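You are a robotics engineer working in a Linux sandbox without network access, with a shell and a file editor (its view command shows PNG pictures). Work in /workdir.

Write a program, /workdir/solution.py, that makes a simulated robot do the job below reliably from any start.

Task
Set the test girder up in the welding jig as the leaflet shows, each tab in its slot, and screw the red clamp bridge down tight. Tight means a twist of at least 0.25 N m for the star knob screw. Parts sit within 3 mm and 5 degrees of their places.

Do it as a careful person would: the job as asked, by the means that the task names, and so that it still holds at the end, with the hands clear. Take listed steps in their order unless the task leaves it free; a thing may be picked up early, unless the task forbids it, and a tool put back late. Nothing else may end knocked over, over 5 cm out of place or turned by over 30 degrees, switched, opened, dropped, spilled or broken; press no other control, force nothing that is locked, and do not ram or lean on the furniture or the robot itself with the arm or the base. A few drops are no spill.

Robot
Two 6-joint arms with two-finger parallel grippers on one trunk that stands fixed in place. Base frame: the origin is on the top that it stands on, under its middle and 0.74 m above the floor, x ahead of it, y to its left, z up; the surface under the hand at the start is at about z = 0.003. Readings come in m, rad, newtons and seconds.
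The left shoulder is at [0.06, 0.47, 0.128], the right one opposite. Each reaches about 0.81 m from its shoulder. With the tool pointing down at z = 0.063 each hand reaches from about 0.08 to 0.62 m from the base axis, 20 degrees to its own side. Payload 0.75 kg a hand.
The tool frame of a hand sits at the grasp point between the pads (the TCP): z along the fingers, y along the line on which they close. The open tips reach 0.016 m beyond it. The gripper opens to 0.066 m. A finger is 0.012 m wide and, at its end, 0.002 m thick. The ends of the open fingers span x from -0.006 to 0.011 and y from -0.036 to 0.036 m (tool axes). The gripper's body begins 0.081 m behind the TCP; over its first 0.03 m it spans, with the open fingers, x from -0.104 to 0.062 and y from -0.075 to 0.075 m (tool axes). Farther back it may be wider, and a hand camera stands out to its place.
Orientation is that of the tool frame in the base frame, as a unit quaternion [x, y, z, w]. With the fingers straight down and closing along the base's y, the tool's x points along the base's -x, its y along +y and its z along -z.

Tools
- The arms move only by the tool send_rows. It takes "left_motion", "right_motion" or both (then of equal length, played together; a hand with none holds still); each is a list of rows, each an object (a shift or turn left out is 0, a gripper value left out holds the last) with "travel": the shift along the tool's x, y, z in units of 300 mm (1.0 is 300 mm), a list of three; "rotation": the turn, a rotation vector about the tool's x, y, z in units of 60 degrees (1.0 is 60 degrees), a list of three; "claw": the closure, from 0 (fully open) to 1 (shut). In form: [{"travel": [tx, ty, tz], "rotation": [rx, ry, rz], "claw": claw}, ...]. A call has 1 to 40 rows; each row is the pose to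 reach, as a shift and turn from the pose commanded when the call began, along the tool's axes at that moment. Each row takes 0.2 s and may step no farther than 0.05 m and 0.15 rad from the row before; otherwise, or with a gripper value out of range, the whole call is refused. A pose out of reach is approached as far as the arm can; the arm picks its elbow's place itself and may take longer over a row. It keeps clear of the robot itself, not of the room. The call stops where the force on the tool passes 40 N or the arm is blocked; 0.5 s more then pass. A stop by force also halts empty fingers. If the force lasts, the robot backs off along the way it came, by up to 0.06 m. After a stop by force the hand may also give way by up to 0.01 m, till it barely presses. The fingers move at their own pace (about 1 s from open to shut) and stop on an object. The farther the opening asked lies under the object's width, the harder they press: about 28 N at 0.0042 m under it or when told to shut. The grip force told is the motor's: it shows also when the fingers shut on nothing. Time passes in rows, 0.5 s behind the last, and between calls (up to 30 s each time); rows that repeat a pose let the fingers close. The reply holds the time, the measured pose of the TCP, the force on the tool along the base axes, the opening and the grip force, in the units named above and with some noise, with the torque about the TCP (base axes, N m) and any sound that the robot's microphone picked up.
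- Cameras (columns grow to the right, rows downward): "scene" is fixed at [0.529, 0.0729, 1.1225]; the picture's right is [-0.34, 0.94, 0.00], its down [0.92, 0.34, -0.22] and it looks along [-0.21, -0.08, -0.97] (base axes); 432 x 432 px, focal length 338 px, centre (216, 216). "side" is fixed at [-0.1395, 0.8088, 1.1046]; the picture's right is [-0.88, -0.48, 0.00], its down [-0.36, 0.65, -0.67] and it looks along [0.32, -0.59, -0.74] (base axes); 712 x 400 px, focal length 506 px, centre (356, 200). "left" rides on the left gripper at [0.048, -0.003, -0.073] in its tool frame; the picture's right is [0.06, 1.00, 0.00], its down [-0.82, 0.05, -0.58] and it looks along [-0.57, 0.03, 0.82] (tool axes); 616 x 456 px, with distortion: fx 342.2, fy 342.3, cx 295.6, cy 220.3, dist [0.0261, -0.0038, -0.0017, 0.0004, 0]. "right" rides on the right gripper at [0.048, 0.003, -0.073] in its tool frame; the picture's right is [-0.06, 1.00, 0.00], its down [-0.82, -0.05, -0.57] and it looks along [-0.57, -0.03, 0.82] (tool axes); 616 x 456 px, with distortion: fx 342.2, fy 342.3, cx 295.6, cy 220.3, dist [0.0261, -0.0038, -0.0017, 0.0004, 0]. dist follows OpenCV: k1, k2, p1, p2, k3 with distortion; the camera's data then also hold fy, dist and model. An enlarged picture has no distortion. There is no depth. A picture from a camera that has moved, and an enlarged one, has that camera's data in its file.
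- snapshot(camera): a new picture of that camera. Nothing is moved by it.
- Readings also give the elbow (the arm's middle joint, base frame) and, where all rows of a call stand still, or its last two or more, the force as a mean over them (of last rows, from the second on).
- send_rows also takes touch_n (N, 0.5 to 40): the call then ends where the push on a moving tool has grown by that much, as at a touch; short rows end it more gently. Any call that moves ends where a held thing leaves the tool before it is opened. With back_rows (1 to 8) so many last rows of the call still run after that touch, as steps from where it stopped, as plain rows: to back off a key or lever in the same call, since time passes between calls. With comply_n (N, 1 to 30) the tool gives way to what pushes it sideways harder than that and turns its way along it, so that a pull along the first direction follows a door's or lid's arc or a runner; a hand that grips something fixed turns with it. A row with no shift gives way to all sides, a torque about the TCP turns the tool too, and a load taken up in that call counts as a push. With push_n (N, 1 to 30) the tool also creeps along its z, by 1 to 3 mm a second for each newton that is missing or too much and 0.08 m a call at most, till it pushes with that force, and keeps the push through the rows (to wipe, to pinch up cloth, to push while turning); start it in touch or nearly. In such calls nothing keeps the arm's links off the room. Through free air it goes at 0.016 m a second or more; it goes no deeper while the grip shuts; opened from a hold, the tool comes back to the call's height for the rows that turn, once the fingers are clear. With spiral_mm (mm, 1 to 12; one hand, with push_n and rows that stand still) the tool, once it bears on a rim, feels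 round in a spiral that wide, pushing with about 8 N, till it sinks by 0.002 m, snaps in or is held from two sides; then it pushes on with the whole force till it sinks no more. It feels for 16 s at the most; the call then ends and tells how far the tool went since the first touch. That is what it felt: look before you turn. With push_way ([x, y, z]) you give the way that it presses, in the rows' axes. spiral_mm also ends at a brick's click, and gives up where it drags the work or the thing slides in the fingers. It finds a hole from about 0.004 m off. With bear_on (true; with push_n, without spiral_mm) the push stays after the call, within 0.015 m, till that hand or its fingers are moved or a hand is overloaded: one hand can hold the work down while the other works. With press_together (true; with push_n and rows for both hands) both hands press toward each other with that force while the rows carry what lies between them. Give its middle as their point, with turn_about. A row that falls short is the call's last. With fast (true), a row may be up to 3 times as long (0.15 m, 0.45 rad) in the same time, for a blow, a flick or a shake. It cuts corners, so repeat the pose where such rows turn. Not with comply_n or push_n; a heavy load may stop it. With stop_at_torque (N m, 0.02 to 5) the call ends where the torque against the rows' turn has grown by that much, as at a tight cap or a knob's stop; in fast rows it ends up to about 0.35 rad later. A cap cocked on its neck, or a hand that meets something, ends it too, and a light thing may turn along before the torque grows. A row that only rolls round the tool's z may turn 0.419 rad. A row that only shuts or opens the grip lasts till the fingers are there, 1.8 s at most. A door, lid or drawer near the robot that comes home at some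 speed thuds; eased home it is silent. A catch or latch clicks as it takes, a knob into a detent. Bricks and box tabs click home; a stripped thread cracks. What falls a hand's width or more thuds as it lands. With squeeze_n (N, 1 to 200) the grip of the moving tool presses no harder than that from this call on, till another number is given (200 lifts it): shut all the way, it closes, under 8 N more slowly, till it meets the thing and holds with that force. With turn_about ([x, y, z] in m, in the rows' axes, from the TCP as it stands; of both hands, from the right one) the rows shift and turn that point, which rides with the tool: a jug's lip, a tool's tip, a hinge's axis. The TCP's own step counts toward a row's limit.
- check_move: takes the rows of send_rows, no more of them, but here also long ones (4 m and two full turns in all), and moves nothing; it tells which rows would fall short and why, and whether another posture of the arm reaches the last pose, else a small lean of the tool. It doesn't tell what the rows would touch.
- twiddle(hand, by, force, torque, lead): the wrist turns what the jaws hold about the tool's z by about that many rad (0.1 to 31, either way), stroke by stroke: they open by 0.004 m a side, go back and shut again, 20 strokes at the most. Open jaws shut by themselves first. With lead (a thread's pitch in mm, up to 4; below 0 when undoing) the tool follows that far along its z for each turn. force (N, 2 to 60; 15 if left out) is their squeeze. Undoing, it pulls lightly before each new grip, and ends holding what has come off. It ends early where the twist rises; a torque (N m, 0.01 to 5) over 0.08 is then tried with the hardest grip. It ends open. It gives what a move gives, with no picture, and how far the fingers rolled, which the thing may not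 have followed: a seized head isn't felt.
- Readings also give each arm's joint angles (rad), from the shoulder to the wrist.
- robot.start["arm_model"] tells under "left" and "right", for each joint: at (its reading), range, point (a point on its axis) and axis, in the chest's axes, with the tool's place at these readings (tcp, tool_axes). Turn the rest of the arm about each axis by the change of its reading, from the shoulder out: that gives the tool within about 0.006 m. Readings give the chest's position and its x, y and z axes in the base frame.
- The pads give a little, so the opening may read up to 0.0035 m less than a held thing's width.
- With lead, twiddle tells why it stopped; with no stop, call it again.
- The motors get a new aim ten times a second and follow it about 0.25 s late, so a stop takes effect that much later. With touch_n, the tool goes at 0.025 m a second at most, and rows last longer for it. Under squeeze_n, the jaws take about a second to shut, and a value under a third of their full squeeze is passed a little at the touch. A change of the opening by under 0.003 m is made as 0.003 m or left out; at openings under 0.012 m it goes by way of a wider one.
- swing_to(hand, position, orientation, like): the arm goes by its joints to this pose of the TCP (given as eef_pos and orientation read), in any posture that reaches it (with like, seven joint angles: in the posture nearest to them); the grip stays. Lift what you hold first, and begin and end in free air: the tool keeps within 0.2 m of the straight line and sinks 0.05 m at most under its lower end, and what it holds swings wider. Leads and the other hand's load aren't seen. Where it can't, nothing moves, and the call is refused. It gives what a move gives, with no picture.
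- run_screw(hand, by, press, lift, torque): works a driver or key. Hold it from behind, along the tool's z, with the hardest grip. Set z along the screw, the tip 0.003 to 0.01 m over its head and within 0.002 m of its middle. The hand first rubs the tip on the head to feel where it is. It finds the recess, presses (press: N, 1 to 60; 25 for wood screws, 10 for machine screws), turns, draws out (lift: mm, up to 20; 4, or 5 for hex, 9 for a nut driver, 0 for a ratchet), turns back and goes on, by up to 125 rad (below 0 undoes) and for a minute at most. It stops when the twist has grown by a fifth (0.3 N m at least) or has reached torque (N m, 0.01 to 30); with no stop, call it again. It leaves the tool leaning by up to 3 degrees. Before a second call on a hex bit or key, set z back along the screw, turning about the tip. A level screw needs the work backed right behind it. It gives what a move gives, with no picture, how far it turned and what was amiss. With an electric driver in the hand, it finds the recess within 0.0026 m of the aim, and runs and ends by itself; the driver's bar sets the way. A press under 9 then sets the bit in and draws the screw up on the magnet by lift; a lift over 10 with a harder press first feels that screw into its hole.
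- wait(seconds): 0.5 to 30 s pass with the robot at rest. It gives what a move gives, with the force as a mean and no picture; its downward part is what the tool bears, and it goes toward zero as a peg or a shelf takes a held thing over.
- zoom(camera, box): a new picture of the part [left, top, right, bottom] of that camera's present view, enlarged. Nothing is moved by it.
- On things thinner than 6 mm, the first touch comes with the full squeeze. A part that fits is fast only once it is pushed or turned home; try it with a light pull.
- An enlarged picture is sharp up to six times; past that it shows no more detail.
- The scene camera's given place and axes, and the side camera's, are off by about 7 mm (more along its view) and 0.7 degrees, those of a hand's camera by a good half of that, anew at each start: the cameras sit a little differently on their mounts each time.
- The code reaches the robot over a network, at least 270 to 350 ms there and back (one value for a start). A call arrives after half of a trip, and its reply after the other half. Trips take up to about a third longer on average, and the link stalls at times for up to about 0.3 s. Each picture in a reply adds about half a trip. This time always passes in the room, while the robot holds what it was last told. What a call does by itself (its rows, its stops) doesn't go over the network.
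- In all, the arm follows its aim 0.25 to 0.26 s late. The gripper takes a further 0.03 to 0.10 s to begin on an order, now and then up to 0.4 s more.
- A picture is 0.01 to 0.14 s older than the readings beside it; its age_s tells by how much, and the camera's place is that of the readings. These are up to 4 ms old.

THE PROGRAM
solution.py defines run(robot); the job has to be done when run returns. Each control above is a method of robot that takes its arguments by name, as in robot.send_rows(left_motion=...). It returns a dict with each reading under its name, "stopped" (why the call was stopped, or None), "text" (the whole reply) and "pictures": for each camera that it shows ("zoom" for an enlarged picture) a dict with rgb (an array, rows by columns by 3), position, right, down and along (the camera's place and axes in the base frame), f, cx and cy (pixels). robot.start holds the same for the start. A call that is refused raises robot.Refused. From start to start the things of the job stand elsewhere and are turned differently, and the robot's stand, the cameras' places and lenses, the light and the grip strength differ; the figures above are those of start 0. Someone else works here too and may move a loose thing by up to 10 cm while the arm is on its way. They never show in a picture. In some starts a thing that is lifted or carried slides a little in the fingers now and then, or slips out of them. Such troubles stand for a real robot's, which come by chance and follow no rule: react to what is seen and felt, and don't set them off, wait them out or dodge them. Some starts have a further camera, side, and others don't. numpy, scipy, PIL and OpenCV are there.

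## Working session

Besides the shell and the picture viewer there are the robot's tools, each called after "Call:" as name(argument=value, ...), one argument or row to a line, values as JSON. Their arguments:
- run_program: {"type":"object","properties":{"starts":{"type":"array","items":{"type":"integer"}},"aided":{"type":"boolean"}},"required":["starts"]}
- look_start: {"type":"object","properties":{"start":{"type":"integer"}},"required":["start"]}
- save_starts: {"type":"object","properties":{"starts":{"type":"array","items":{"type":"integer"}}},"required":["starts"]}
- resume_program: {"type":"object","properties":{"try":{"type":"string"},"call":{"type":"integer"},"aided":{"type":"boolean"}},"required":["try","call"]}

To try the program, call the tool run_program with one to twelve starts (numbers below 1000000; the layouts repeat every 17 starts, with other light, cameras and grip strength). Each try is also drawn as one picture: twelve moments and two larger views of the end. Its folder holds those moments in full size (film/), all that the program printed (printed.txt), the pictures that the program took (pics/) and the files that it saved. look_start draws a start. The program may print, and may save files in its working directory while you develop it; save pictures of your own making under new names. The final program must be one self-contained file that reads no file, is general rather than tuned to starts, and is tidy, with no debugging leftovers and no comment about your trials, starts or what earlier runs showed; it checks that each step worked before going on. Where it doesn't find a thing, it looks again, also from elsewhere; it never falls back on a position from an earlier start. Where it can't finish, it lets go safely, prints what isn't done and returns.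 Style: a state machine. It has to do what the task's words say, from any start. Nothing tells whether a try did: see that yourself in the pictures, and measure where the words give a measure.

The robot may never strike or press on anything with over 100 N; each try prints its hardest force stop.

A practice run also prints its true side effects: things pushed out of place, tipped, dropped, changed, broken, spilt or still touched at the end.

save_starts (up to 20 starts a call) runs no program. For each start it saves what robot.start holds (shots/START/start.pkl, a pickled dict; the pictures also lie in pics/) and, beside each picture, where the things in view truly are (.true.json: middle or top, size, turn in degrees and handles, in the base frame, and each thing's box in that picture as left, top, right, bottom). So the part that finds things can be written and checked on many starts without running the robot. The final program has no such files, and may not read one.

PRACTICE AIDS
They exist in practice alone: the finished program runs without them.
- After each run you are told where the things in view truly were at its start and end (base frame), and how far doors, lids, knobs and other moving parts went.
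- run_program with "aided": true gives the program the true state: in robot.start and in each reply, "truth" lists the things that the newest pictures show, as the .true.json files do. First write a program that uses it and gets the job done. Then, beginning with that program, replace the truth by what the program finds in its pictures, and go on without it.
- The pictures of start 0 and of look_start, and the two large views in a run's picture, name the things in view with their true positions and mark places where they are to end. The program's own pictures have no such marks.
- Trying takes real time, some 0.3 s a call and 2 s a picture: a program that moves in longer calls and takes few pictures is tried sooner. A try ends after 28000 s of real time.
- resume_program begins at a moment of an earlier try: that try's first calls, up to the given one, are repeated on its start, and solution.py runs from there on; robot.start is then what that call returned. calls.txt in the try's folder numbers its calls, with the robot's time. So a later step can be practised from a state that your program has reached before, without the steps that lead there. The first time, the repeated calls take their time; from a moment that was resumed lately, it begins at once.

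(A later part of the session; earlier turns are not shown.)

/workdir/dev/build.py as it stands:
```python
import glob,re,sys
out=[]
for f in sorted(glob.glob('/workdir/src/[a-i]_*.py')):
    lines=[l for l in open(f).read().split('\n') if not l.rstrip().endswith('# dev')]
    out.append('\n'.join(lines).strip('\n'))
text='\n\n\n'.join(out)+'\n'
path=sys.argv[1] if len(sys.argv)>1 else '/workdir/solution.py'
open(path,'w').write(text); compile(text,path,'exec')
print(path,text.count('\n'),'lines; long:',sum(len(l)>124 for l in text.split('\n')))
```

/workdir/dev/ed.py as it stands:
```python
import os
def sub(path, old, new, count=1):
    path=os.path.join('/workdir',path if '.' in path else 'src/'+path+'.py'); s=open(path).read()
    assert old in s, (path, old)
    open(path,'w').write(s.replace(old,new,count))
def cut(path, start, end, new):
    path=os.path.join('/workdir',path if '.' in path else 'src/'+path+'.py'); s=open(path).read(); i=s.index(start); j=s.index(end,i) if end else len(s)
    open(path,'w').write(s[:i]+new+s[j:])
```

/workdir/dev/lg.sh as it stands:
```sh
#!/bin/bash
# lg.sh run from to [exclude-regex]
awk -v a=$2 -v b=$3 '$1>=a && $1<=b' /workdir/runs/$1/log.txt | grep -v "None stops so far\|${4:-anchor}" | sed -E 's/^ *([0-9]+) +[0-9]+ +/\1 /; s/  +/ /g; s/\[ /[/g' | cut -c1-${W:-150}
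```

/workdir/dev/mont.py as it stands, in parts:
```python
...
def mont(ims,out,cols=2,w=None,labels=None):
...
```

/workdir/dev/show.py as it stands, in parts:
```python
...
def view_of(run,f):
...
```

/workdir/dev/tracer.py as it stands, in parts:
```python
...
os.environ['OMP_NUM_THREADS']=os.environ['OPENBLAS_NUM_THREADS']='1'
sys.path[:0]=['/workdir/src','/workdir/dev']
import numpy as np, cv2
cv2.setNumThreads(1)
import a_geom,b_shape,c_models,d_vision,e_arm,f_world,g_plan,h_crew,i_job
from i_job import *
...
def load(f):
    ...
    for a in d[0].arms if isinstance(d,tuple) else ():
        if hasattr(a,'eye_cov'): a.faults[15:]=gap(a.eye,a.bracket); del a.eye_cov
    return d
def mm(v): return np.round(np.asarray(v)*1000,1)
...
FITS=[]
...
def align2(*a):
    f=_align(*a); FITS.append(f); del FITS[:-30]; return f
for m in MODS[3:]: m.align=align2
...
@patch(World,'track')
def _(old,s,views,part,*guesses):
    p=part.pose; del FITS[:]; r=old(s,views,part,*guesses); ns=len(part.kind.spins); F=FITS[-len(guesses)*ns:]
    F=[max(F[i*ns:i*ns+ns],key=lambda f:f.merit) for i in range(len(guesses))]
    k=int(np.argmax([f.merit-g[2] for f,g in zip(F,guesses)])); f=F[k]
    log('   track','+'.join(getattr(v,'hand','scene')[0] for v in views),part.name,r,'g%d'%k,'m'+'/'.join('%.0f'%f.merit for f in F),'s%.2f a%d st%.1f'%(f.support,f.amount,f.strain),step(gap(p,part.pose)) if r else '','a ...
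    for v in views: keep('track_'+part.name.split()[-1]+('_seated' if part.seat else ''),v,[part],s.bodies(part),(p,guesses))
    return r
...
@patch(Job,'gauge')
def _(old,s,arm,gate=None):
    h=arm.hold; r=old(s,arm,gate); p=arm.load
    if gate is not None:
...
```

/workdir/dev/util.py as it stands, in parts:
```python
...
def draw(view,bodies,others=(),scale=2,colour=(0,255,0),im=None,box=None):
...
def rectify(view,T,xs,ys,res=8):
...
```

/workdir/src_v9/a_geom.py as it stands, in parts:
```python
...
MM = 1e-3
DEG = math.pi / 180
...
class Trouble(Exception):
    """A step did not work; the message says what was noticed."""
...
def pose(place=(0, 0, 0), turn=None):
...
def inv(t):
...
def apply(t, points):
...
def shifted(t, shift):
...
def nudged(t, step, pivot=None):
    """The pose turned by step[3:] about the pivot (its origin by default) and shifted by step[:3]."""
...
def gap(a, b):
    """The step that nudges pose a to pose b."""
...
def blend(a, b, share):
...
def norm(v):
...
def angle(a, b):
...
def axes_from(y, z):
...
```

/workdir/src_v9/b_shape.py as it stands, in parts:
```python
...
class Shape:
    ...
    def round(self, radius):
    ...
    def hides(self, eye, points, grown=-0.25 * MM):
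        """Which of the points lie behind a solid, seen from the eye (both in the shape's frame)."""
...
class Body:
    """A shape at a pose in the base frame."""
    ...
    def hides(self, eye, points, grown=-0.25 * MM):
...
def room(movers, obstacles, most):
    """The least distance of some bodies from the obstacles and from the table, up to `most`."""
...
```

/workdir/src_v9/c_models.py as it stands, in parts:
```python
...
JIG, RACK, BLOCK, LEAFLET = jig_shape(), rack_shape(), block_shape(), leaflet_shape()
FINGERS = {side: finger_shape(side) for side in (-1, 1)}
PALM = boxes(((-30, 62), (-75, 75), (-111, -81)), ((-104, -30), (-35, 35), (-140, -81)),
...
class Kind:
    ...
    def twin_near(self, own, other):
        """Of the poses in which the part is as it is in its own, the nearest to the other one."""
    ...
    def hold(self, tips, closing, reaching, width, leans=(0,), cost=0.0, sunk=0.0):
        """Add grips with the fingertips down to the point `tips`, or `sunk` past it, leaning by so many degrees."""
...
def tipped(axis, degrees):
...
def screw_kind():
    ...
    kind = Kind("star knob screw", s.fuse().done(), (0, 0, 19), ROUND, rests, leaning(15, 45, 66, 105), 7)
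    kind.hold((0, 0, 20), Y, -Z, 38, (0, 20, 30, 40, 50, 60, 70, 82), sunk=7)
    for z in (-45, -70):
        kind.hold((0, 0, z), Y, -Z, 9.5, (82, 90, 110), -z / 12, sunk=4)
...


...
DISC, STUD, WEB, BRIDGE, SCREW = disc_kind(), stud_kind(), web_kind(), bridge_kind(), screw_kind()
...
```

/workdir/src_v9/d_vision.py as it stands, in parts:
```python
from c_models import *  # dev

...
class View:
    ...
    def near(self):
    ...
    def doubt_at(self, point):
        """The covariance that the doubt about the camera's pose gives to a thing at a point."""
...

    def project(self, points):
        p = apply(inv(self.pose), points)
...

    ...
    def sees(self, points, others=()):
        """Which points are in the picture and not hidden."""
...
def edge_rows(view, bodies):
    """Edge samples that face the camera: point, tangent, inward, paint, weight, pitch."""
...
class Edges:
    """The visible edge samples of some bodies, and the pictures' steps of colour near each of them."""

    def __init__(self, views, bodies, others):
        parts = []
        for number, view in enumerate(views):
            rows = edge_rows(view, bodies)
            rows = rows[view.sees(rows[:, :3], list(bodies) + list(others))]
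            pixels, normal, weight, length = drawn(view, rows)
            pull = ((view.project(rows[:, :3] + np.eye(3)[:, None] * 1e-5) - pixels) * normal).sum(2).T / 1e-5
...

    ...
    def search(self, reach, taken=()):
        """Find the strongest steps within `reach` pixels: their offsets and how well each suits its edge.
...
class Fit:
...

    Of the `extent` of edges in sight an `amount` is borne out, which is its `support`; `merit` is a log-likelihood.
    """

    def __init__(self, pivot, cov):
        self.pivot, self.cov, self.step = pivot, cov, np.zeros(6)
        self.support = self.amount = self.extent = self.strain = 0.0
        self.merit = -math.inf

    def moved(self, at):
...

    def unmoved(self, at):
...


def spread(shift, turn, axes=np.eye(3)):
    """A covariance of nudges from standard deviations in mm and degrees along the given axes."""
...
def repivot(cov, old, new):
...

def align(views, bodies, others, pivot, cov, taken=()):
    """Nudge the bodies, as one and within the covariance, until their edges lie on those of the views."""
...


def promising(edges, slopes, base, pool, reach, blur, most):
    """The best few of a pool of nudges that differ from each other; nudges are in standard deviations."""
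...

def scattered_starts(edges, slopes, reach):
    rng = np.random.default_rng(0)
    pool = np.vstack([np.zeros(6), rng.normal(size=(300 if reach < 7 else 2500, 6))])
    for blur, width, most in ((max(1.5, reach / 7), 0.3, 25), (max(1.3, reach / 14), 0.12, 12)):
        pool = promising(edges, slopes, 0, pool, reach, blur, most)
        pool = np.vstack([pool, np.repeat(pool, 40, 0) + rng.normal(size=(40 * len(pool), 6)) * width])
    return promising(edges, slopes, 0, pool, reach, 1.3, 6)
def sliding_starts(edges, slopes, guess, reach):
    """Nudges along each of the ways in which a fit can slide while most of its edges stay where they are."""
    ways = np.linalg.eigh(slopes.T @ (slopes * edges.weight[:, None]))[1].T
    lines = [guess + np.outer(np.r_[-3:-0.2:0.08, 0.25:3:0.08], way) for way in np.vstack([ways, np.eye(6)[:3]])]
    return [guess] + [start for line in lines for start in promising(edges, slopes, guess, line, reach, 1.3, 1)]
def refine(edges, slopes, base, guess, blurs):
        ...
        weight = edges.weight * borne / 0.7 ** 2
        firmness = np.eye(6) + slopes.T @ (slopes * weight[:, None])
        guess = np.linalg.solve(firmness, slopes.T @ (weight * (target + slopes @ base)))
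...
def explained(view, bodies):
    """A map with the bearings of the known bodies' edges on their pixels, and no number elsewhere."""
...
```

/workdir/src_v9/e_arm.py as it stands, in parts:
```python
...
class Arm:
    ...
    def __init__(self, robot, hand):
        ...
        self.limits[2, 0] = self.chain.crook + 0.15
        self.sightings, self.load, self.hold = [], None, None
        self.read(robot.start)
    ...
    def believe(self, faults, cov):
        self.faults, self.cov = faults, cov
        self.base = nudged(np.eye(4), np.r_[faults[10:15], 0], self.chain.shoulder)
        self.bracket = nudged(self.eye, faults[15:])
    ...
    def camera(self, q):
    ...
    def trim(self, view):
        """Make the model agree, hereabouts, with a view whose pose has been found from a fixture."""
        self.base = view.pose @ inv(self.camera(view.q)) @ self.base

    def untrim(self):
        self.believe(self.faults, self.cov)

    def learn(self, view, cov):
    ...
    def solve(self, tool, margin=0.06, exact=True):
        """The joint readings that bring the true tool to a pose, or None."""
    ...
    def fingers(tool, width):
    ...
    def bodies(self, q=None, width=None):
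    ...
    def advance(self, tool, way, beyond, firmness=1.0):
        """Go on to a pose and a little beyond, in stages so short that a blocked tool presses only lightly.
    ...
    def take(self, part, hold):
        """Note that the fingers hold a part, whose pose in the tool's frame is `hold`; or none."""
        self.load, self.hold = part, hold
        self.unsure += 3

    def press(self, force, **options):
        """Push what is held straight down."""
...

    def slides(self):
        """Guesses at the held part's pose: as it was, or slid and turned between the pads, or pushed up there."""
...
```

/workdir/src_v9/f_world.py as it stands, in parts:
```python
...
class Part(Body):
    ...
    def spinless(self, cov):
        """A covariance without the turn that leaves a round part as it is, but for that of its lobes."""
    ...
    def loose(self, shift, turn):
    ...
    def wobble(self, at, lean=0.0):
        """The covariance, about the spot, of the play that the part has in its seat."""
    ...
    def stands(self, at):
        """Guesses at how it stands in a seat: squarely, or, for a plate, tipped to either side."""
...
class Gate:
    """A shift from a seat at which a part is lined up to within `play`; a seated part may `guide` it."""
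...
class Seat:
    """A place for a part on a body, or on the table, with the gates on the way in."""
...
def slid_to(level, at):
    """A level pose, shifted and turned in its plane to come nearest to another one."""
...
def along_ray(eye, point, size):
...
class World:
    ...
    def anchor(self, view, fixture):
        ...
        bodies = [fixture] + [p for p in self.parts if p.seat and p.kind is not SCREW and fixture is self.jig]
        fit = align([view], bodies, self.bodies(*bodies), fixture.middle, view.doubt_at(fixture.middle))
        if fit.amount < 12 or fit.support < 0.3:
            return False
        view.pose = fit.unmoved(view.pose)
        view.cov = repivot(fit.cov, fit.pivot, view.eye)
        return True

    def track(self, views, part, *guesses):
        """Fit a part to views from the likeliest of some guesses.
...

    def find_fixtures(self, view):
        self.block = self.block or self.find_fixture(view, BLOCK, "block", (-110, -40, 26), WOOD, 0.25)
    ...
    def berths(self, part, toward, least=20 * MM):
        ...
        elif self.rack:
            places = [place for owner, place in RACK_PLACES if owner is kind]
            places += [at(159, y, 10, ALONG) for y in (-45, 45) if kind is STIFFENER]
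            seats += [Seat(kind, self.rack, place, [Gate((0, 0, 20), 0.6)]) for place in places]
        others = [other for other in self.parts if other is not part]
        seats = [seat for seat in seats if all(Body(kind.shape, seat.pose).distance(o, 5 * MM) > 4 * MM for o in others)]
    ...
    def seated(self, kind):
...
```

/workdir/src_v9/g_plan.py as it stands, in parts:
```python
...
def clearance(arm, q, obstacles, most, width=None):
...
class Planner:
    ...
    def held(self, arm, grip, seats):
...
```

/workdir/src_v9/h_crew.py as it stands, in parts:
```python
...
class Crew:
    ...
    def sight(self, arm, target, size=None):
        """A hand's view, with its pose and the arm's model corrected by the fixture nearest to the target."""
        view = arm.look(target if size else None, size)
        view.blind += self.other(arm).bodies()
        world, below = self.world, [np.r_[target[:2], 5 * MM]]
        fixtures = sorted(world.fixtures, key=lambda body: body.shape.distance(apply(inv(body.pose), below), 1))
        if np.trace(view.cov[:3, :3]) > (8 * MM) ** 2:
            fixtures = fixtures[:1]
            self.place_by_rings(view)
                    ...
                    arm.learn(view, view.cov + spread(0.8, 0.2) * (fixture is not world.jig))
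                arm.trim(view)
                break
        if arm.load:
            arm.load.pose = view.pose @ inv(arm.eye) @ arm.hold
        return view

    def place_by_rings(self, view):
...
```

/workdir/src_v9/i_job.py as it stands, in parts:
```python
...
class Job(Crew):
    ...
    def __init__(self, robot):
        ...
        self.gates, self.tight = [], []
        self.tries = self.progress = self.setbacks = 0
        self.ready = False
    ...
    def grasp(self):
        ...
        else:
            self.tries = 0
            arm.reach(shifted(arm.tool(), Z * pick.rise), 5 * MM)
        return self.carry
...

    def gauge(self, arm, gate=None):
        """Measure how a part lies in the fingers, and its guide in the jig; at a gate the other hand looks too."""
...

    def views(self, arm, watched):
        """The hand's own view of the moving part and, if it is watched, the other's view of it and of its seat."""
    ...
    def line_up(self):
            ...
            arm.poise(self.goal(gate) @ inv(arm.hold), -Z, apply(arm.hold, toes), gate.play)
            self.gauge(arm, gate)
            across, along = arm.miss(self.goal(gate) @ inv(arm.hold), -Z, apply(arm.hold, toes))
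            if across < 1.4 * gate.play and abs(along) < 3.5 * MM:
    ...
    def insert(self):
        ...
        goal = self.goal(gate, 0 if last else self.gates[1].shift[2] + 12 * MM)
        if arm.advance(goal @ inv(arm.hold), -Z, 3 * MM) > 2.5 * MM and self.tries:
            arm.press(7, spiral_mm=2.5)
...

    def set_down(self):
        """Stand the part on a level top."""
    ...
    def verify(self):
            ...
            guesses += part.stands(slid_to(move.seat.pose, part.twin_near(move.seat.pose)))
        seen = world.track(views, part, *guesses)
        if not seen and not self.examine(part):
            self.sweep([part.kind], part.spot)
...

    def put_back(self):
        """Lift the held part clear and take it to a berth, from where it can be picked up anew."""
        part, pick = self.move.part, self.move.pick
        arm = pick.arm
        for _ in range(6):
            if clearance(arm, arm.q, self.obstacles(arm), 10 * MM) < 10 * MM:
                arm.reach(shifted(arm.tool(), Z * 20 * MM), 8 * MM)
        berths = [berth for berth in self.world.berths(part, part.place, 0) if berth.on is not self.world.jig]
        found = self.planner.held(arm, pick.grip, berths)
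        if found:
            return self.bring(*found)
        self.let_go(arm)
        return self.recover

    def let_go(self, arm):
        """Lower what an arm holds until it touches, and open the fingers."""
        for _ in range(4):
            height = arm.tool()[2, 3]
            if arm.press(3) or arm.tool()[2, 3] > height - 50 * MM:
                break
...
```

```bash
cd /workdir; cat > /tmp/e1.py <<'E'
import sys; sys.path.insert(0,'/workdir/dev')
from ed import *
# ---- align with slack
sub('d_vision','''    def __init__(self, views, bodies, others):
        parts = []
        for number, view in enumerate(views):
            rows = edge_rows(view, bodies)
            rows = rows[view.sees(rows[:, :3], list(bodies) + list(others))]
''','''    def __init__(self, views, bodies, others, moves=None):
        parts = []
        for number, view in enumerate(views):
            moved = [Body(body.shape, moves[number] @ body.pose) for body in bodies] if moves else list(bodies)
            rows = edge_rows(view, moved)
            rows = rows[view.sees(rows[:, :3], moved + list(others))]
''')
sub('d_vision','''    Of the `extent` of edges in sight an `amount` is borne out, which is its `support`; `merit` is a log-likelihood.
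    """

    def __init__(self, pivot, cov):
        self.pivot, self.cov, self.step = pivot, cov, np.zeros(6)
''','''    Of the `extent` of edges in sight an `amount` is borne out, which is its `support`; `merit` is a log-likelihood.
    For each view, `slips` has the nudge by which it sees the bodies off from there, and `doubts` how sure that is.
    """

    def __init__(self, pivot, cov):
        self.pivot, self.cov, self.step = pivot, cov, np.zeros(6)
        self.slips = self.doubts = ()
''')
cut('d_vision','def align(','def promising(','''def align(views, bodies, others, pivot, cov, taken=(), slack=()):
    """Nudge the bodies, as one and within the covariance, until their edges lie on those of the views.

    The last views may be out by nudges of their own, whose covariances are in `slack`.
    """
    fit = Fit(pivot, cov)
    root, *roots = [np.linalg.cholesky(each + np.eye(6) * 1e-14) for each in (cov, *slack)]
    sights = np.zeros((len(views), 6, 6 + 6 * len(roots)))
    sights[:, :, :6] = root
    for k, each in enumerate(roots):
        sights[k - len(roots), :, 6 + 6 * k:12 + 6 * k] = each
    guess, reach = np.zeros(sights.shape[2]), 0
    for stage, blurs in enumerate([(2.5, 2, 1.5, 1.2, 1), (1.5, 1.2, 1, 1), (1.5, 1.2, 1, 1), (1, 0.8, 0.8, 0.8)]):
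        if stage == 1 and reach < 6:
            continue
        edges = Edges(views, bodies, others, [nudged(np.eye(4), step, pivot) for step in sights @ guess])
        if len(edges.points) < 8:
            return Fit(pivot, cov)
        slopes = np.einsum("ij,ijk->ik", edges.slopes(pivot + fit.step[:3]), sights[edges.source])
        reach = (int(np.clip(2.7 * np.percentile(np.linalg.norm(slopes, axis=1), 80), 4, 40)), reach, 5, 3)[stage]
        edges.search(reach, taken)
        starts = (scattered_starts(edges, slopes, reach) if stage == 0 else
                  sliding_starts(edges, slopes, guess, reach) if stage == 1 else [guess])
        _, guess, firmness, borne = max((refine(edges, slopes, guess, s, blurs) for s in starts), key=lambda t: t[0])
        fit.step = root @ guess[:6]
    doubt = np.linalg.inv(firmness)
    fit.cov = root @ doubt[:6, :6] @ root.T
    fit.slips, fit.doubts = sights @ guess - fit.step, sights @ doubt @ sights.transpose(0, 2, 1)
    fit.amount, fit.extent = float(edges.weight @ borne), float(edges.weight.sum())
    fit.support, fit.strain = fit.amount / fit.extent, norm(guess)
    fit.merit = 2 * (fit.amount - 0.3 * fit.extent) - (guess @ guess + np.linalg.slogdet(firmness)[1]) / 2
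    return fit


''')
sub('d_vision','''    rng = np.random.default_rng(0)
    pool = np.vstack([np.zeros(6), rng.normal(size=(300 if reach < 7 else 2500, 6))])
''','''    rng, size = np.random.default_rng(0), slopes.shape[1]
    pool = np.vstack([np.zeros(size), rng.normal(size=(300 if reach < 7 else 2500, size))])
''')
sub('d_vision','rng.normal(size=(40 * len(pool), 6)) * width','rng.normal(size=(40 * len(pool), size)) * width')
sub('d_vision','''    lines = [guess + np.outer(np.r_[-3:-0.2:0.08, 0.25:3:0.08], way) for way in np.vstack([ways, np.eye(6)[:3]])]''',
'''    lines = [guess + np.outer(np.r_[-3:-0.2:0.08, 0.25:3:0.08], way) for way in np.vstack([ways, np.eye(len(ways))[:3]])]''')
sub('d_vision','firmness = np.eye(6) + slopes.T @ (slopes * weight[:, None])','firmness = np.eye(len(guess)) + slopes.T @ (slopes * weight[:, None])')
# ---- arm
sub('e_arm','self.sightings, self.load, self.hold = [], None, None','self.sightings = []\n        self.load = self.hold = self.first_hold = None')
sub('e_arm','''        self.base = view.pose @ inv(self.camera(view.q)) @ self.base
''','''        self.base = view.pose @ inv(self.camera(view.q)) @ self.base
        view.blind[:2] = self.fingers(self.tool(view.q), self.width)
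        if self.load:
            self.load.pose = self.tool(view.q) @ self.hold
''')
sub('e_arm','self.load, self.hold = part, hold\n','self.load, self.hold, self.first_hold = part, hold, hold\n')
cut('e_arm','    def slides(self):','','''    def slides(self, odds):
        """Guesses at the held part's pose: as it was, slid and turned between the pads, pushed up there, or as first taken.

        The pads keep it square to them, so what it seems to be askew is halved each time.
        """
        tool, part = self.tool(), self.load
        pinch, first = apply(tool, PINCH), part.kind.twin_near(part.pose @ inv(self.hold) @ self.first_hold, part.pose)
        slid = gap(pose(pinch), part.pose @ inv(first) @ pose(pinch)).reshape(2, 3) @ tool[:3, :3]
        at = nudged(first, (slid * [(1, 0.5, 1), (0.5, 1, 0.5)] @ tool[:3, :3].T).ravel(), pinch)

        def play(scale):
            slide = spread((3 * scale, 0.3, 3 * scale), np.array([0.3, 5, 0.3]) * scale + (0.6, 0, 0.6), tool[:3, :3])
            return part.spinless(repivot(slide, pinch, part.spot)) + part.loose(0.3, 0.3)

        guesses = [(at, play(0.25), 0), (at, play(1.2), odds), (shifted(at, Z * 7 * MM), play(1.2), odds + 2),
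                   (at, play(3), odds + 5)]
        return guesses + [(first, play(0.4), 2)] * (norm(gap(first, at) * (1, 1, 1, 0.04, 0.04, 0.04)) > 2.5 * MM)

    def swings(self):
        """Guesses at the held part's pose if it has swung far round between the pads."""
        tool, (at, cov, _) = self.tool(), self.slides(0)[3]
        return [(nudged(at, np.r_[0, 0, 0, tool[:3, 1] * turn * DEG], apply(tool, PINCH)), cov, 0)
                for turn in (-30, 30, -60, 60, -90, 90)]
''')
# ---- world
sub('f_world','''        fit = align([view], bodies, self.bodies(*bodies), fixture.middle, view.doubt_at(fixture.middle))
        if fit.amount < 12 or fit.support < 0.3:
            return False
        view.pose = fit.unmoved(view.pose)
        view.cov = repivot(fit.cov, fit.pivot, view.eye)
        return True
''','''        doubt = view.doubt_at(fixture.middle)
        fit = align([view], bodies, self.bodies(*bodies), fixture.middle, doubt)
        if fit.amount < 12 or fit.support < 0.3:
            return False
        view.pose = fit.unmoved(view.pose)
        view.cov = repivot(np.linalg.inv(0.75 * np.linalg.inv(doubt) + 0.25 * np.linalg.inv(fit.cov)), fit.pivot, view.eye)
        return True
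''')
cut('f_world','    def track(self','    def find_fixtures','''    def track(self, views, part, *guesses, slack=(), least=0.38):
        """Fit a part to views from the likeliest of some guesses.

        Returns the fit; False where the views do not bear the part out, and None where they show too little of it.
        """
        others = self.bodies(part)
        taken = [explained(view, others) for view in views]
        guesses = [(at @ spin, cov, odds + 2 * bool(spin[0, 1])) for at, cov, odds in guesses for spin in part.kind.spins]
        fits = [(align(views, [Body(part.shape, at)], others, apply(at, part.kind.spot), cov, taken, slack), at, odds)
                for at, cov, odds in guesses]
        if fits[0][0].extent < 12:
            return None
        fit, at, _ = max(fits, key=lambda entry: entry[0].merit - entry[2])
        if fit.support < least:
            return False
        part.pose, part.cov = fit.moved(at), fit.cov + part.loose(0.15, 0.3)
        if len(views) == 1:
            part.cov += along_ray(views[0].eye, part.spot, 8 * norm(part.spot - views[0].eye))
        return fit

    def check_seated(self, views, *kinds):
        """Measure how the seated parts of some kinds lie within their play, and whether a plate has tipped.

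        The views' poses are corrected by them.
        """
        for part in [part for kind in kinds for part in self.seated(kind)]:
            square = blend(part.seat.pose, slid_to(part.seat.pose, part.pose), 0.8)
            guesses = [part.near(part.wobble(part.pose, 2.5))] * part.leans + part.stands(square)
            fit = self.track(views, part, *guesses, slack=[view.slack(part.spot) for view in views])
            if fit and angle(part.pose[:3, 2], Z) < 4 * DEG:
                part.pose = slid_to(square, part.pose)
                for view, slip, doubt in zip(views, fit.slips, fit.doubts):
                    view.pose = nudged(view.pose, -slip, fit.pivot)
                    view.cov = repivot(doubt, fit.pivot, view.eye)

''')
sub('d_vision','''    def project(self, points):''','''    def slack(self, point):
        return self.doubt_at(point) + spread(0.25, 0.1)

    def project(self, points):''')
sub('h_crew','''                arm.trim(view)
                break
        if arm.load:
            arm.load.pose = view.pose @ inv(arm.eye) @ arm.hold
        return view
''','''                break
        arm.trim(view)
        return view
''')
cut('i_job','    def gauge(self','    def views(self','''    def gauge(self, arm, gate=None, odds=3):
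        """Measure how a part lies in the fingers, given the odds against its having slid.

        At a gate the other hand looks too; where the two views disagree, each gives way as far as it is in doubt.
        """
        part, world = arm.load, self.world
        if not self.holds(arm):
            raise Trouble(f"the {part.name} has left the fingers")
        own, *other = views = self.views(arm, bool(gate))
        world.check_seated(views, gate and gate.guide)
        arm.trim(own)
        slack = [own.slack(part.spot) + view.slack(part.spot) for view in other]
        edge_on = not gate and arm.width < 8 * MM
        fit = world.track(views, part, *arm.slides(odds)[:1 if edge_on else None], slack=slack)
        if gate and fit is False:
            fit = world.track(views, part, *arm.swings(), slack=slack, least=0.45)
            fit = fit or world.track(views, part, arm.slides(odds)[0], slack=slack, least=0.2)
            if fit is False:
                raise Trouble(f"the {part.name} is not where it should be in the fingers")
        arm.hold = inv(arm.tool()) @ part.pose
        if gate and fit:
            step = own.slack(fit.pivot) @ np.linalg.solve(slack[0], fit.slips[1])
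            arm.base, part.pose = nudged(arm.base, step, fit.pivot), nudged(part.pose, step, fit.pivot)

''')
sub('i_job','''            self.gauge(arm, gate)
            across, along''','''            self.gauge(arm, gate, 6)
            across, along''')
cut('i_job','        if arm.advance(goal @ inv(arm.hold), -Z, 3 * MM) > 2.5 * MM and self.tries:','    def set_down','''        blocked = arm.advance(goal @ inv(arm.hold), -Z, 3 * MM) > 2.5 * MM
        if blocked and self.tries:
            arm.press(7, spiral_mm=2.5)
        self.gauge(arm, gate, 4 if blocked else 8)
        toes = Body(part.shape, goal).toes
        miss = apply(part.pose, toes) - apply(goal, toes)
        heights = miss[:, 2]
        # Fingertips that reach past the part's underside touch down first; it then falls that little way.
        fall = min(4 * MM, -room(arm.fingers(goal @ inv(arm.hold), arm.width), self.world.fixtures, 0))
        down = max(heights.mean(), heights.max() - 2.2 * MM) < 2.3 * MM + fall and norm(miss.mean(0)[:2]) < 3.5 * MM
        if down or (not last and heights.max() < 50 * MM):
            self.gates.pop(0)
            return self.release if last else self.line_up
        self.tries += 1
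        arm.reach(shifted(arm.tool(), Z * (max(gate.shift[2] - heights.min(), 0) + 6 * MM)), 4 * MM, 0.004)
        self.gauge(arm, gate)
        if self.tries == 4 or not self.planner.held(arm, self.move.pick.grip, [self.move.seat]):
            raise Trouble(f"the {part.name} does not go into its seat")
        return self.line_up

''')
sub('i_job','''        seen = world.track(views, part, *guesses)
''','''        seen = world.track(views, part, *guesses, slack=[view.slack(part.spot) for view in views])
''')
# ---- put_back escalates
sub('i_job','self.tries = self.progress = self.setbacks = 0','self.tries = self.retreats = self.progress = self.setbacks = 0')
sub('i_job','''            self.tries = 0
            arm.reach(shifted(arm.tool(), Z * pick.rise), 5 * MM)''','''            self.tries = self.retreats = 0
            arm.reach(shifted(arm.tool(), Z * pick.rise), 5 * MM)''')
cut('i_job','    def put_back(self):','    def let_go','''    def put_back(self):
        """Lift the held part clear and take it to a berth, from where it can be picked up anew.

        If that fails it goes on a level top, and if that fails too, straight down.
        """
        part, pick = self.move.part, self.move.pick
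        arm, self.retreats = pick.arm, self.retreats + 1
        for _ in range(6):
            if self.retreats < 3 and clearance(arm, arm.q, self.obstacles(arm), 10 * MM) < 10 * MM:
                arm.reach(shifted(arm.tool(), Z * 20 * MM), 8 * MM)
        berths = [berth for berth in self.world.berths(part, part.place, 0)
                  if berth.on is not self.world.jig and self.retreats < (2 if berth.gates else 4)]
        found = self.planner.held(arm, pick.grip, berths)
        if found:
            return self.bring(*found)
        self.let_go(arm)
        return self.recover

''')
sub('f_world','''            places = [place for owner, place in RACK_PLACES if owner is kind]
            places += [at(159, y, 10, ALONG) for y in (-45, 45) if kind is STIFFENER]
            seats += [Seat(kind, self.rack, place, [Gate((0, 0, 20), 0.6)]) for place in places]
''','''            seats += [Seat(kind, self.rack, place, [Gate((0, 0, 20), 0.6)]) for owner, place in RACK_PLACES if owner is kind]
''')
# ---- tracer
sub('dev/tracer.py','''def _(old,s,views,part,*guesses):
    p=part.pose; del FITS[:]; r=old(s,views,part,*guesses);''','''def _(old,s,views,part,*guesses,**kw):
    p=part.pose; del FITS[:]; r=old(s,views,part,*guesses,**kw);''')
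sub('dev/tracer.py',"part.name,r,'g%d'%k,","part.name,r and True,'g%d'%k,")
sub('dev/tracer.py',"step(gap(p,part.pose)) if r else '','at',","step(gap(p,part.pose)) if r else '',*(['slip']+['%.1f'%(norm(x[:3])*1000) for x in f.slips] if kw.get('slack') else []),'at',")
sub('dev/tracer.py',"(p,guesses))","(p,guesses,kw))")
sub('dev/tracer.py','''def _(old,s,arm,gate=None):
    h=arm.hold; r=old(s,arm,gate);''','''def _(old,s,arm,gate=None,*a):
    h=arm.hold; r=old(s,arm,gate,*a);''')
sub('dev/tracer.py',"del FITS[:-30]","del FITS[:-60]")
sub('dev/tracer.py','''        if hasattr(a,'eye_cov'):''','''        if not hasattr(a,'first_hold'): a.first_hold=a.hold; d[0].retreats=0
        if hasattr(a,'eye_cov'):''')
E
python /tmp/e1.py && python dev/build.py /tmp/b.py; W=170 dev/lg.sh 028_start103 905 926 "follow\|sync"
```

```text
/tmp/b.py 3087 lines; long: 1
906 anchor right jig OK s0.72 a266 st0.2 [-0.2 0.1 -0.1] [0. -0. -0.]°
907 anchor left jig OK s0.66 a386 st0.2 [-0. 0. 0.] [0. -0. -0.]°
907 track r+l clamp bridge True g0 m156 s0.71 a140 st0.5 [-0. -0. 0.] [-0. 0. 0.]° at [274.9 144.3 108.5] 
907 track r+l star knob screw True g0 m48/44/40/40 s0.52 a78 st2.7 [-1. -1. -0.6] [-0.2 0.1 -0. ]° at [224.4 144.6 235. ] 
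907 GAUGE toes [-0.5 -0.6 92. ] turn [-0.2 0. -0.3] hold [-0.2 0.1 -0.1] [0.1 -0.1 0. ]°
907 == insert 
919 advance right 12 short 18.6 miss [-1.1 -0.5 18.6] [0.6 -0.2 0.3]° w38.6 F [6. 14. 3.]
920 call send_rows {'push_n': 7, 'push_way': [-0.65, -0.02, 0.76], 'spiral_mm': 2.5} None the right tool went since the first touch: [0.0012, -0.0008, -0.0025] | stops so
922 anchor right jig OK s0.60 a301 st3.8 [-1.2 -3.9 -2.1] [0.9 -0.3 -0.1]°
923 anchor left jig OK s0.54 a286 st6.5 [-1.5 2. 0.6] [-0.5 -0.3 0.5]°
923 track r+l clamp bridge True g0 m158 s0.65 a161 st3.4 [0. -0.1 -0.1] [-0.3 0.1 -0.1]° at [274.9 144.6 108.4] 
923 track r+l star knob screw False g0 m-6/-6/-9/-10 s0.36 a44 st3.8 at [226.1 143.3 141.5] 
923 !! TROUBLE the star knob screw is not where it should be in the fingers
923 == recover 
924 == put_back 
```

```bash
cd /workdir; cat > /tmp/e2.py <<'E'
import sys; sys.path.insert(0,'/workdir/dev')
from ed import *
sub('h_crew','''        view.blind += self.other(arm).bodies()
        world, below''','''        view.blind += self.other(arm).bodies()
        if arm.bearings and np.abs(arm.bearings[0] - view.q).max() < 4e-4:
            view.cov = arm.bearings[1]
            return view
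        world, below''')
sub('h_crew','''                break
        arm.trim(view)
        return view
''','''                if not arm.load and fixture is world.jig:
                    arm.bearings = view.q, view.cov
                break
        arm.trim(view)
        return view
''')
sub('h_crew','''"""A hand's view, with its pose and the arm's model corrected by the fixture nearest to the target."""''',
'''"""A hand's view, with its pose and the arm's model corrected by the fixture nearest to the target.

        An empty hand that has not moved since it took its bearings from the jig keeps them.
        """''')
sub('e_arm','self.load = self.hold = self.first_hold = None','self.load = self.hold = self.first_hold = self.bearings = None')
sub('e_arm','''        self.faults, self.cov = faults, cov
''','''        self.faults, self.cov, self.bearings = faults, cov, None
''')
sub('e_arm','self.load, self.hold, self.first_hold = part, hold, hold\n','self.load, self.hold, self.first_hold, self.bearings = part, hold, hold, None\n')
sub('dev/tracer.py',"a.first_hold=a.hold;","a.first_hold=a.hold; a.bearings=None;")
E
python /tmp/e2.py; cat > dev/regauge.py <<'E'
"""regauge.py run from to: replay the measurements of one carry with the present code"""
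from show import *
import re
run,a,b=sys.argv[1],int(sys.argv[2]),int(sys.argv[3]); R=f'/workdir/runs/{run}/'
class B: n=0; start={}
tracer.BOT=B; tracer.LOG=sys.stdout if os.environ.get('V') else None
cks=sorted((int(os.path.basename(f)[:4]),os.path.getmtime(f),f) for f in glob.glob(R+'ck/*.pkl'))
lines=[l for l in open(R+'log.txt') if l[:4].strip().isdigit() and a<=int(l[:4])<=b]
job=None
def look(s,*x):
    n=QUEUE.pop(0); B.n=n; d,v=view_of(run,sorted(glob.glob(R+'fit/%04d_*.pkl'%n))[0])
    if np.abs(v.q-s.q).max()>0.25: s.untrim()
    s.q=v.q; v.pose,v.cov=s.camera(v.q),s.doubt(v.q); v.blind=s.fingers(v.pose@inv(s.eye),s.width); return v
Arm.look=look
odds=3
for i,l in enumerate(lines):
    n=int(l[:4])
    if '== carry' in l: job=load([f for k,_,f in cks if k==n and 'carry' in f][0])[0]; print('--',job.move.part.name); odds=3
    if '== line_up' in l: odds=6
    if 'advance' in l and 'short' in l: odds=4 if float(l.split('short')[1].split()[0])>2.5 else 8
    if job and ('GAUGE' in l or 'HOLD' in l or 'is not where' in l):
        ck,name,_=load([f for k,_,f in cks if k<n][-1]); arm=job.move.pick.arm; gate=None
        if 'HOLD' not in l:
            if ck.move.seat.on is None or ck.move.seat.on.name!=job.move.seat.on.name: continue
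            gates=job.move.seat.gates; gate=gates[len(gates)-len(ck.gates) if name in('line_up','insert') else 0]; job.move.place=ck.move.place
            job.other(arm).width=OPEN
        QUEUE=[n-1,n] if gate else [n]; h=arm.hold; t=time.process_time(); del FITS[:]
        try: job.gauge(arm,gate,odds)
        except Trouble as e: print(e)
        odds=3; p=arm.load; f=max(FITS[-4*len(p.kind.spins):],key=lambda f:f.merit); out=''
        if gate:
            G=job.goal(gate,0); toes=Body(p.shape,G).toes; d=(apply(p.pose,toes)-apply(G,toes))@job.world.jig.pose[:3,:3]; out='toes %s'%mm(d.mean(0))
        old=re.search(r'toes (\[.*?\])',l); err=[re.search(r'ERR (\[.*?\])',x) for x in lines[i-1:i]][0]
        print(n,out,'old',old and old.group(1),'olderr',err and err.group(1),'hold',step(gap(arm.first_hold,p.kind.twin_near(arm.hold,arm.first_hold))),'s%.2f'%f.support,*['%.1f'%(norm(x[:3])*1000) for x in f.slips[1:]],'%.1fs'%(time.process_time()-t))
E
grep -n "== carry" runs/028_start103/log.txt | tail -3; grep "== carry" runs/028_start102/log.txt | tail -2; python dev/regauge.py 028_start103 880 924 | sed -E 's/  +/ /g; s/\[ /[/g'; python dev/regauge.py 028_start102 440 490| sed -E 's/  +/ /g; s/\[ /[/g'
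```

```text
1647: 838  2070 == carry 
1739: 879  2191 == carry 
1927: 973  2515 == carry 
 393   888 == carry 
 431   974 == carry 
```

```bash
cd /workdir; python dev/regauge.py 028_start103 879 924 | sed -E 's/  +/ /g; s/\[ /[/g'; python dev/regauge.py 028_start102 431 490| sed -E 's/  +/ /g; s/\[ /[/g'
```

```text
-- star knob screw
880 old None olderr None hold [-0.3 -0. 0.2] [0.1 0.4 0.1]° s0.82 0.6s
886 toes [-1.5 2.3 97.5] old [-0.8 2.6 97.2] olderr None hold [-0.5 0.1 0.2] [-0.1 1.2 -0. ]° s0.53 0.7 1.6s
890 toes [-2.3 -3.2 94.5] old [-0.2 -1.6 94.1] olderr None hold [-0.6 -0.1 0.1] [0.2 0.9 0.2]° s0.54 0.9 1.6s
894 toes [-2.8 -1.7 92.9] old [-0.7 -0.1 92.5] olderr None hold [-0.6 -0.1 0.1] [0.3 0.8 0.3]° s0.55 0.9 1.6s
898 toes [-2.8 -1.6 87.8] old [-2.5 -1.6 87.8] olderr None hold [-0.6 -0.1 0.1] [0.3 0.8 0.2]° s0.56 0.9 1.6s
901 toes [-3.8 -2. 111.3] old [-2.8 -1.2 111.5] olderr None hold [-0.8 -0.4 0. ] [0.9 0.2 0.7]° s0.55 0.4 1.5s
904 toes [-2. -2.3 90.9] old [-0.9 -1.7 91.1] olderr None hold [-0.9 -0.6 -0.1] [1.3 -0.2 1.1]° s0.54 0.6 1.8s
907 toes [-1.3 -0.9 91.8] old [-0.5 -0.6 92. ] olderr None hold [-0.9 -0.5 -0.1] [1.2 -0.3 1. ]° s0.53 0.6 1.5s
923 toes [2.1 4.4 2.1] old None olderr None hold [0.1 -0.2 -2.3] [0.5 -1.8 0.4]° s0.47 1.1 1.5s
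-- stiffener
432 old None olderr [0.3 1.2 -0.7] hold [0.3 0.2 0.2] [-0.2 0.9 -0.1]° s0.61 0.1s
436 toes [1.2 0.3 84. ] old [1. -1. 84.5] olderr [-0. 0.1 0.2] hold [0.1 -0. -0.1] [-0.1 0.4 0.2]° s0.85 2.9 0.4s
439 toes [-0.2 2.2 13.4] old [-0.1 2.2 13.4] olderr [-0.2 -0.1 0.2] hold [-0. 0. -0.1] [-0.1 0.3 0.3]° s0.63 0.3 0.5s
442 toes [-0.4 0.1 10.6] old [-0.3 0.1 10.5] olderr [-0.1 0. 0.2] hold [-0.1 0.1 -0.1] [-0.2 0.2 0.1]° s0.64 0.4 0.5s
445 toes [0.4 0.2 10.6] old [0.5 0.3 10.5] olderr [0. 0.1 0.2] hold [0.1 0.2 -0.1] [-0.3 0.4 0.3]° s0.59 0.3 0.6s
450 toes [0.1 -0.3 0.1] old [0.4 1.5 4.1] olderr [-0.1 1.6 3.8] hold [0.2 -0. -0.3] [-0. 0.2 0.3]° s0.56 0.3 0.5s
453 toes [-0.5 0.3 5.6] old [-0.3 2.5 9.7] olderr [0.5 2.2 3.4] hold [0.5 -0.5 -0.3] [0.4 0.3 0.2]° s0.60 0.4 0.6s
456 toes [-0.6 -2.6 5.4] old [0. 1.4 10.6] olderr [0.6 2.7 5.3] hold [0.4 -0.3 -0.1] [0.1 0.3 0.4]° s0.57 0.3 0.6s
459 toes [-0.6 -4.8 5.5] old [0.6 0.5 10.5] olderr [0.1 2.9 5.2] hold [0.1 -0.1 -0.1] [-0. 0.5 0.5]° s0.55 0.2 0.6s
464 toes [-0.6 -5.5 5.4] old [1.9 1.4 10.1] olderr [0.9 4.9 3.9] hold [-0.2 -0.2 -0.7] [0. 0.3 0.6]° s0.51 0.3 0.6s
467 toes [-0.8 -6.1 9.4] old [1.8 2.5 14.5] olderr [0.7 5.2 4.3] hold [0.1 0. -1.1] [-0.1 0.5 0.3]° s0.57 0.3 0.4s
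472 toes [-2.5 -8.7 5.8] old [0.1 1.6 11.4] olderr [1.8 5.8 6.1] hold [0.2 0.1 -1.2] [-0.2 0.2 0.3]° s0.58 0.4 0.6s
475 toes [-2. -10.9 5.8] old [0.9 0.8 11.4] olderr [1.3 7.2 6.1] hold [0.3 0.2 -1.2] [-0.3 0.3 0.3]° s0.55 0.3 0.4s
480 toes [-2.8 -11.8 5.6] old [0.4 0.8 11.4] olderr [1.9 8.1 6.1] hold [0.1 -0. -1.1] [-0.1 0.2 0.4]° s0.60 0.3 0.6s
485 toes [-3.3 -14.9 5.9] old [-0.1 -1. 10.7] olderr [1.9 7.9 5.5] hold [1. 0.1 -2. ] [-0.2 1.3 -0.1]° s0.61 0.3 0.6s
488 toes [-2.7 -14.7 9.2] old [0.4 0.5 14.3] olderr [1.9 8.8 5. ] hold [1.1 0.1 -2.2] [-0.3 1.6 -0.1]° s0.59 0.3 0.5s
```

```bash
cd /workdir; cat >> dev/regauge.py <<'E'
        if os.environ.get('PIC') and str(n) in os.environ['PIC'].split(','):
            for v in SEEN[-2:]:
                v.rgb=np.clip(v.rgb/255,0,1)**0.65*255; G=job.world.seated(gate.guide) if gate else []
                im=draw(v,[p]+G,job.world.bodies(p,*G),3); px=v.project(apply(p.pose,p.shape.hull))*3; px=np.clip(px,0,(im.shape[1],im.shape[0])); c=(px.min(0)+px.max(0))/2; h=min(np.ptp(px,axis=0).max()*0.7+20,im.shape[0]/2)
                c=np.clip(c,h,(im.shape[1]-h,im.shape[0]-h)); IMS.append(cv2.resize(im[int(c[1]-h):int(c[1]+h),int(c[0]-h):int(c[0]+h)],(640,640),interpolation=cv2.INTER_AREA))
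if IMS: mont(IMS,'/tmp/s.png',2,None,None)
E
python - <<'E'
import sys; sys.path.insert(0,'/workdir/dev')
from ed import *
sub('dev/regauge.py',"s.width); return v","s.width); SEEN.append(v); return v")
sub('dev/regauge.py',"job=None\n","job=None; SEEN=[]; IMS=[]\n")
E
PIC=894 python dev/regauge.py 028_start103 879 895 >/dev/null
```

```text
(no output)
```

View /tmp/s.png

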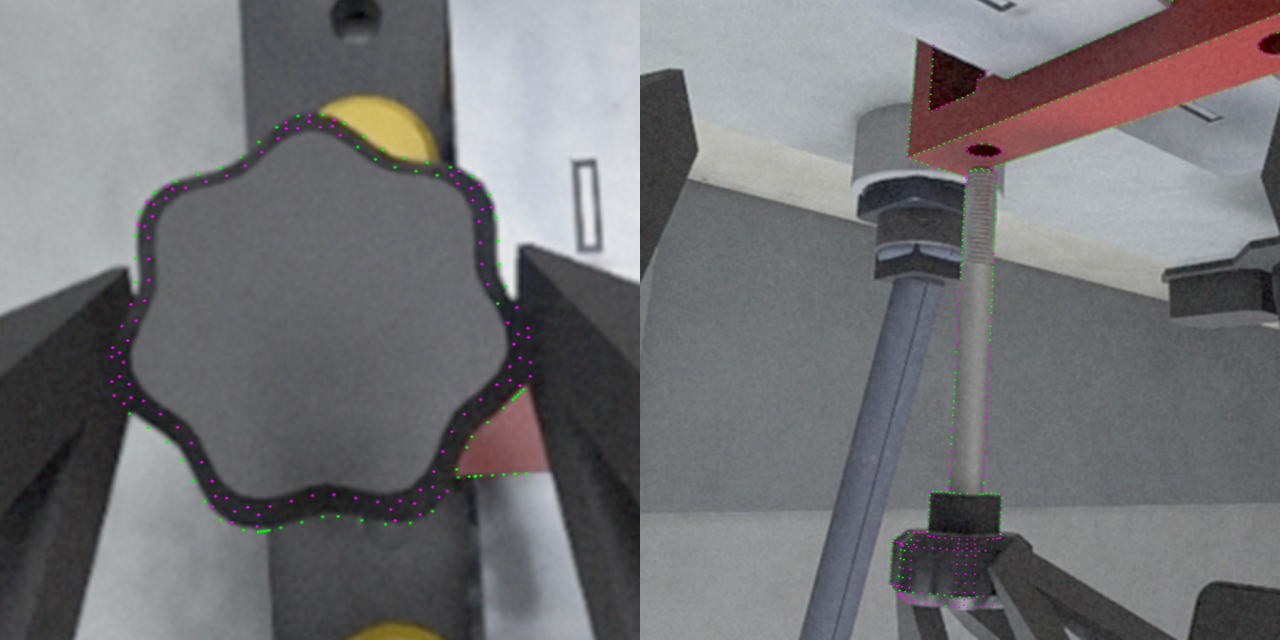

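```bash
cd /workdir; cat > /tmp/t.py <<'E'
import sys; sys.path.insert(0,'/workdir/dev')
from show import *
from util import rectify,grid
ims=[]
for run,n in(('028_start103',894),('028_start103',886),('022_start70',0)):
    fs=sorted(glob.glob(f'/workdir/runs/{run}/fit/*track_screw.pkl'))
    f=[x for x in fs if '%04d'%n in x][0] if n else [x for x in fs if load(x)['view'].focal[0]>400][1]
    d,v=view_of(run,f); p=d['bodies'][0]
    ax=p.pose[:3,2]; T=pose(p.place,axes_from(ax,np.cross(np.cross(ax,v.eye-p.place),ax)))
    im=rectify(v,T,(-12,12),(-100,15),8); g=im.mean(2)
    for z in(-90,-80,-70,-60,-50,-40,-30,-20,-10,5):
        row=g[(z+100)*8-12:(z+100)*8+12].mean(0); gr=np.abs(np.gradient(row)); l=gr[:72].argmax() if z>0 else 40+gr[40:76].argmax(); r=120+gr[120:].argmax() if z>0 else 116+gr[116:152].argmax()
        print('%d:%.2f'%(z,(r-l)/16),end=' ')
    print()
    ims.append(np.clip((im/255)**0.65*255,0,255)[:,:,::-1].astype(np.uint8).transpose(1,0,2))
cv2.imwrite('/tmp/s.png',np.vstack(ims))
E
python /tmp/t.py
```

```text
-90:6.06 -80:4.94 -70:4.75 -60:4.81 -50:3.75 -40:3.56 -30:4.25 -20:4.12 -10:4.06 5:9.75 
-90:5.88 -80:4.88 -70:4.94 -60:3.75 -50:3.88 -40:4.00 -30:4.25 -20:4.00 -10:4.12 5:9.81 
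-90:4.81 -80:4.88 -70:4.56 -60:4.50 -50:4.81 -40:4.94 -30:5.00 -20:4.81 -10:5.06 5:9.94 /tmp/t.py:15: RuntimeWarning: invalid value encountered in power
  ims.append(np.clip((im/255)**0.65*255,0,255)[:,:,::-1].astype(np.uint8).transpose(1,0,2))
/tmp/t.py:15: RuntimeWarning: invalid value encountered in cast
  ims.append(np.clip((im/255)**0.65*255,0,255)[:,:,::-1].astype(np.uint8).transpose(1,0,2))
```

View /tmp/s.png

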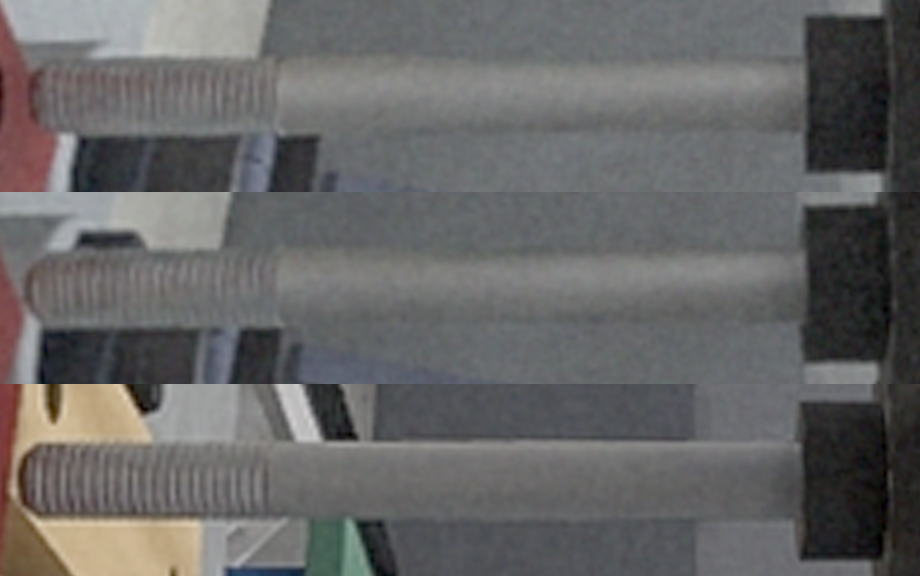

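```bash
cd /workdir; cat > /tmp/e3.py <<'E'
import sys; sys.path.insert(0,'/workdir/dev')
from ed import *
sub('c_models','''    kind.hold((0, 0, 20), Y, -Z, 38, (0, 20, 30, 40, 50, 60, 70, 82), sunk=7)
''','''    kind.hold((0, 0, 20), Y, -Z, 38, (0, 10, 20, 30, 40, 50, 60, 70, 82), sunk=7)
    for grip in kind.grips:
        grip.cost += 3 * kind.shape.hides(apply(grip.tool, HAND_CAMERA), Z[None] * -95 * MM, -4.5 * MM)[0]
''')
sub('c_models','''FINGERS = {side''','''HAND_CAMERA = np.array([48, 0, -73]) * MM
FINGERS = {side''')
E
python /tmp/e3.py; cd src; python - <<'E'
from c_models import *
for g in SCREW.grips[:17]:
    e=apply(g.tool,HAND_CAMERA); print(round(np.degrees(angle(g.tool[:3,2],-Z))),(e*1000).round(),round(g.cost,1), 'line at knob r=%.0f'%(1000*abs(e[0])*(0.095+0.026)/(e[2]+0.095)))
E
```

```text
82 [-87.   0. -12.] 2.7 line at knob r=127
70 [-92.   0.   7.] 2.0 line at knob r=109
60 [-93.   0.  23.] 1.4 line at knob r=95
50 [-91.   0.  39.] 1.0 line at knob r=82
40 [-86.   0.  54.] 0.6 line at knob r=70
30 [-79.   0.  69.] 0.4 line at knob r=58
20 [-69.   0.  82.] 0.2 line at knob r=47
10 [-58.   0.  93.] 0.0 line at knob r=37
0 [-44.   0. 102.] 0.0 line at knob r=27
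10 [-29.   0. 108.] 0.0 line at knob r=17
20 [-13.   0. 112.] 0.2 line at knob r=8
30 [  3.   0. 113.] 3.4 line at knob r=2
40 [ 19.   0. 111.] 0.6 line at knob r=11
50 [ 34.   0. 106.] 1.0 line at knob r=21
60 [49.  0. 99.] 1.4 line at knob r=30
70 [62.  0. 89.] 2.0 line at knob r=41
82 [75.  0. 75.] 2.7 line at knob r=53
```

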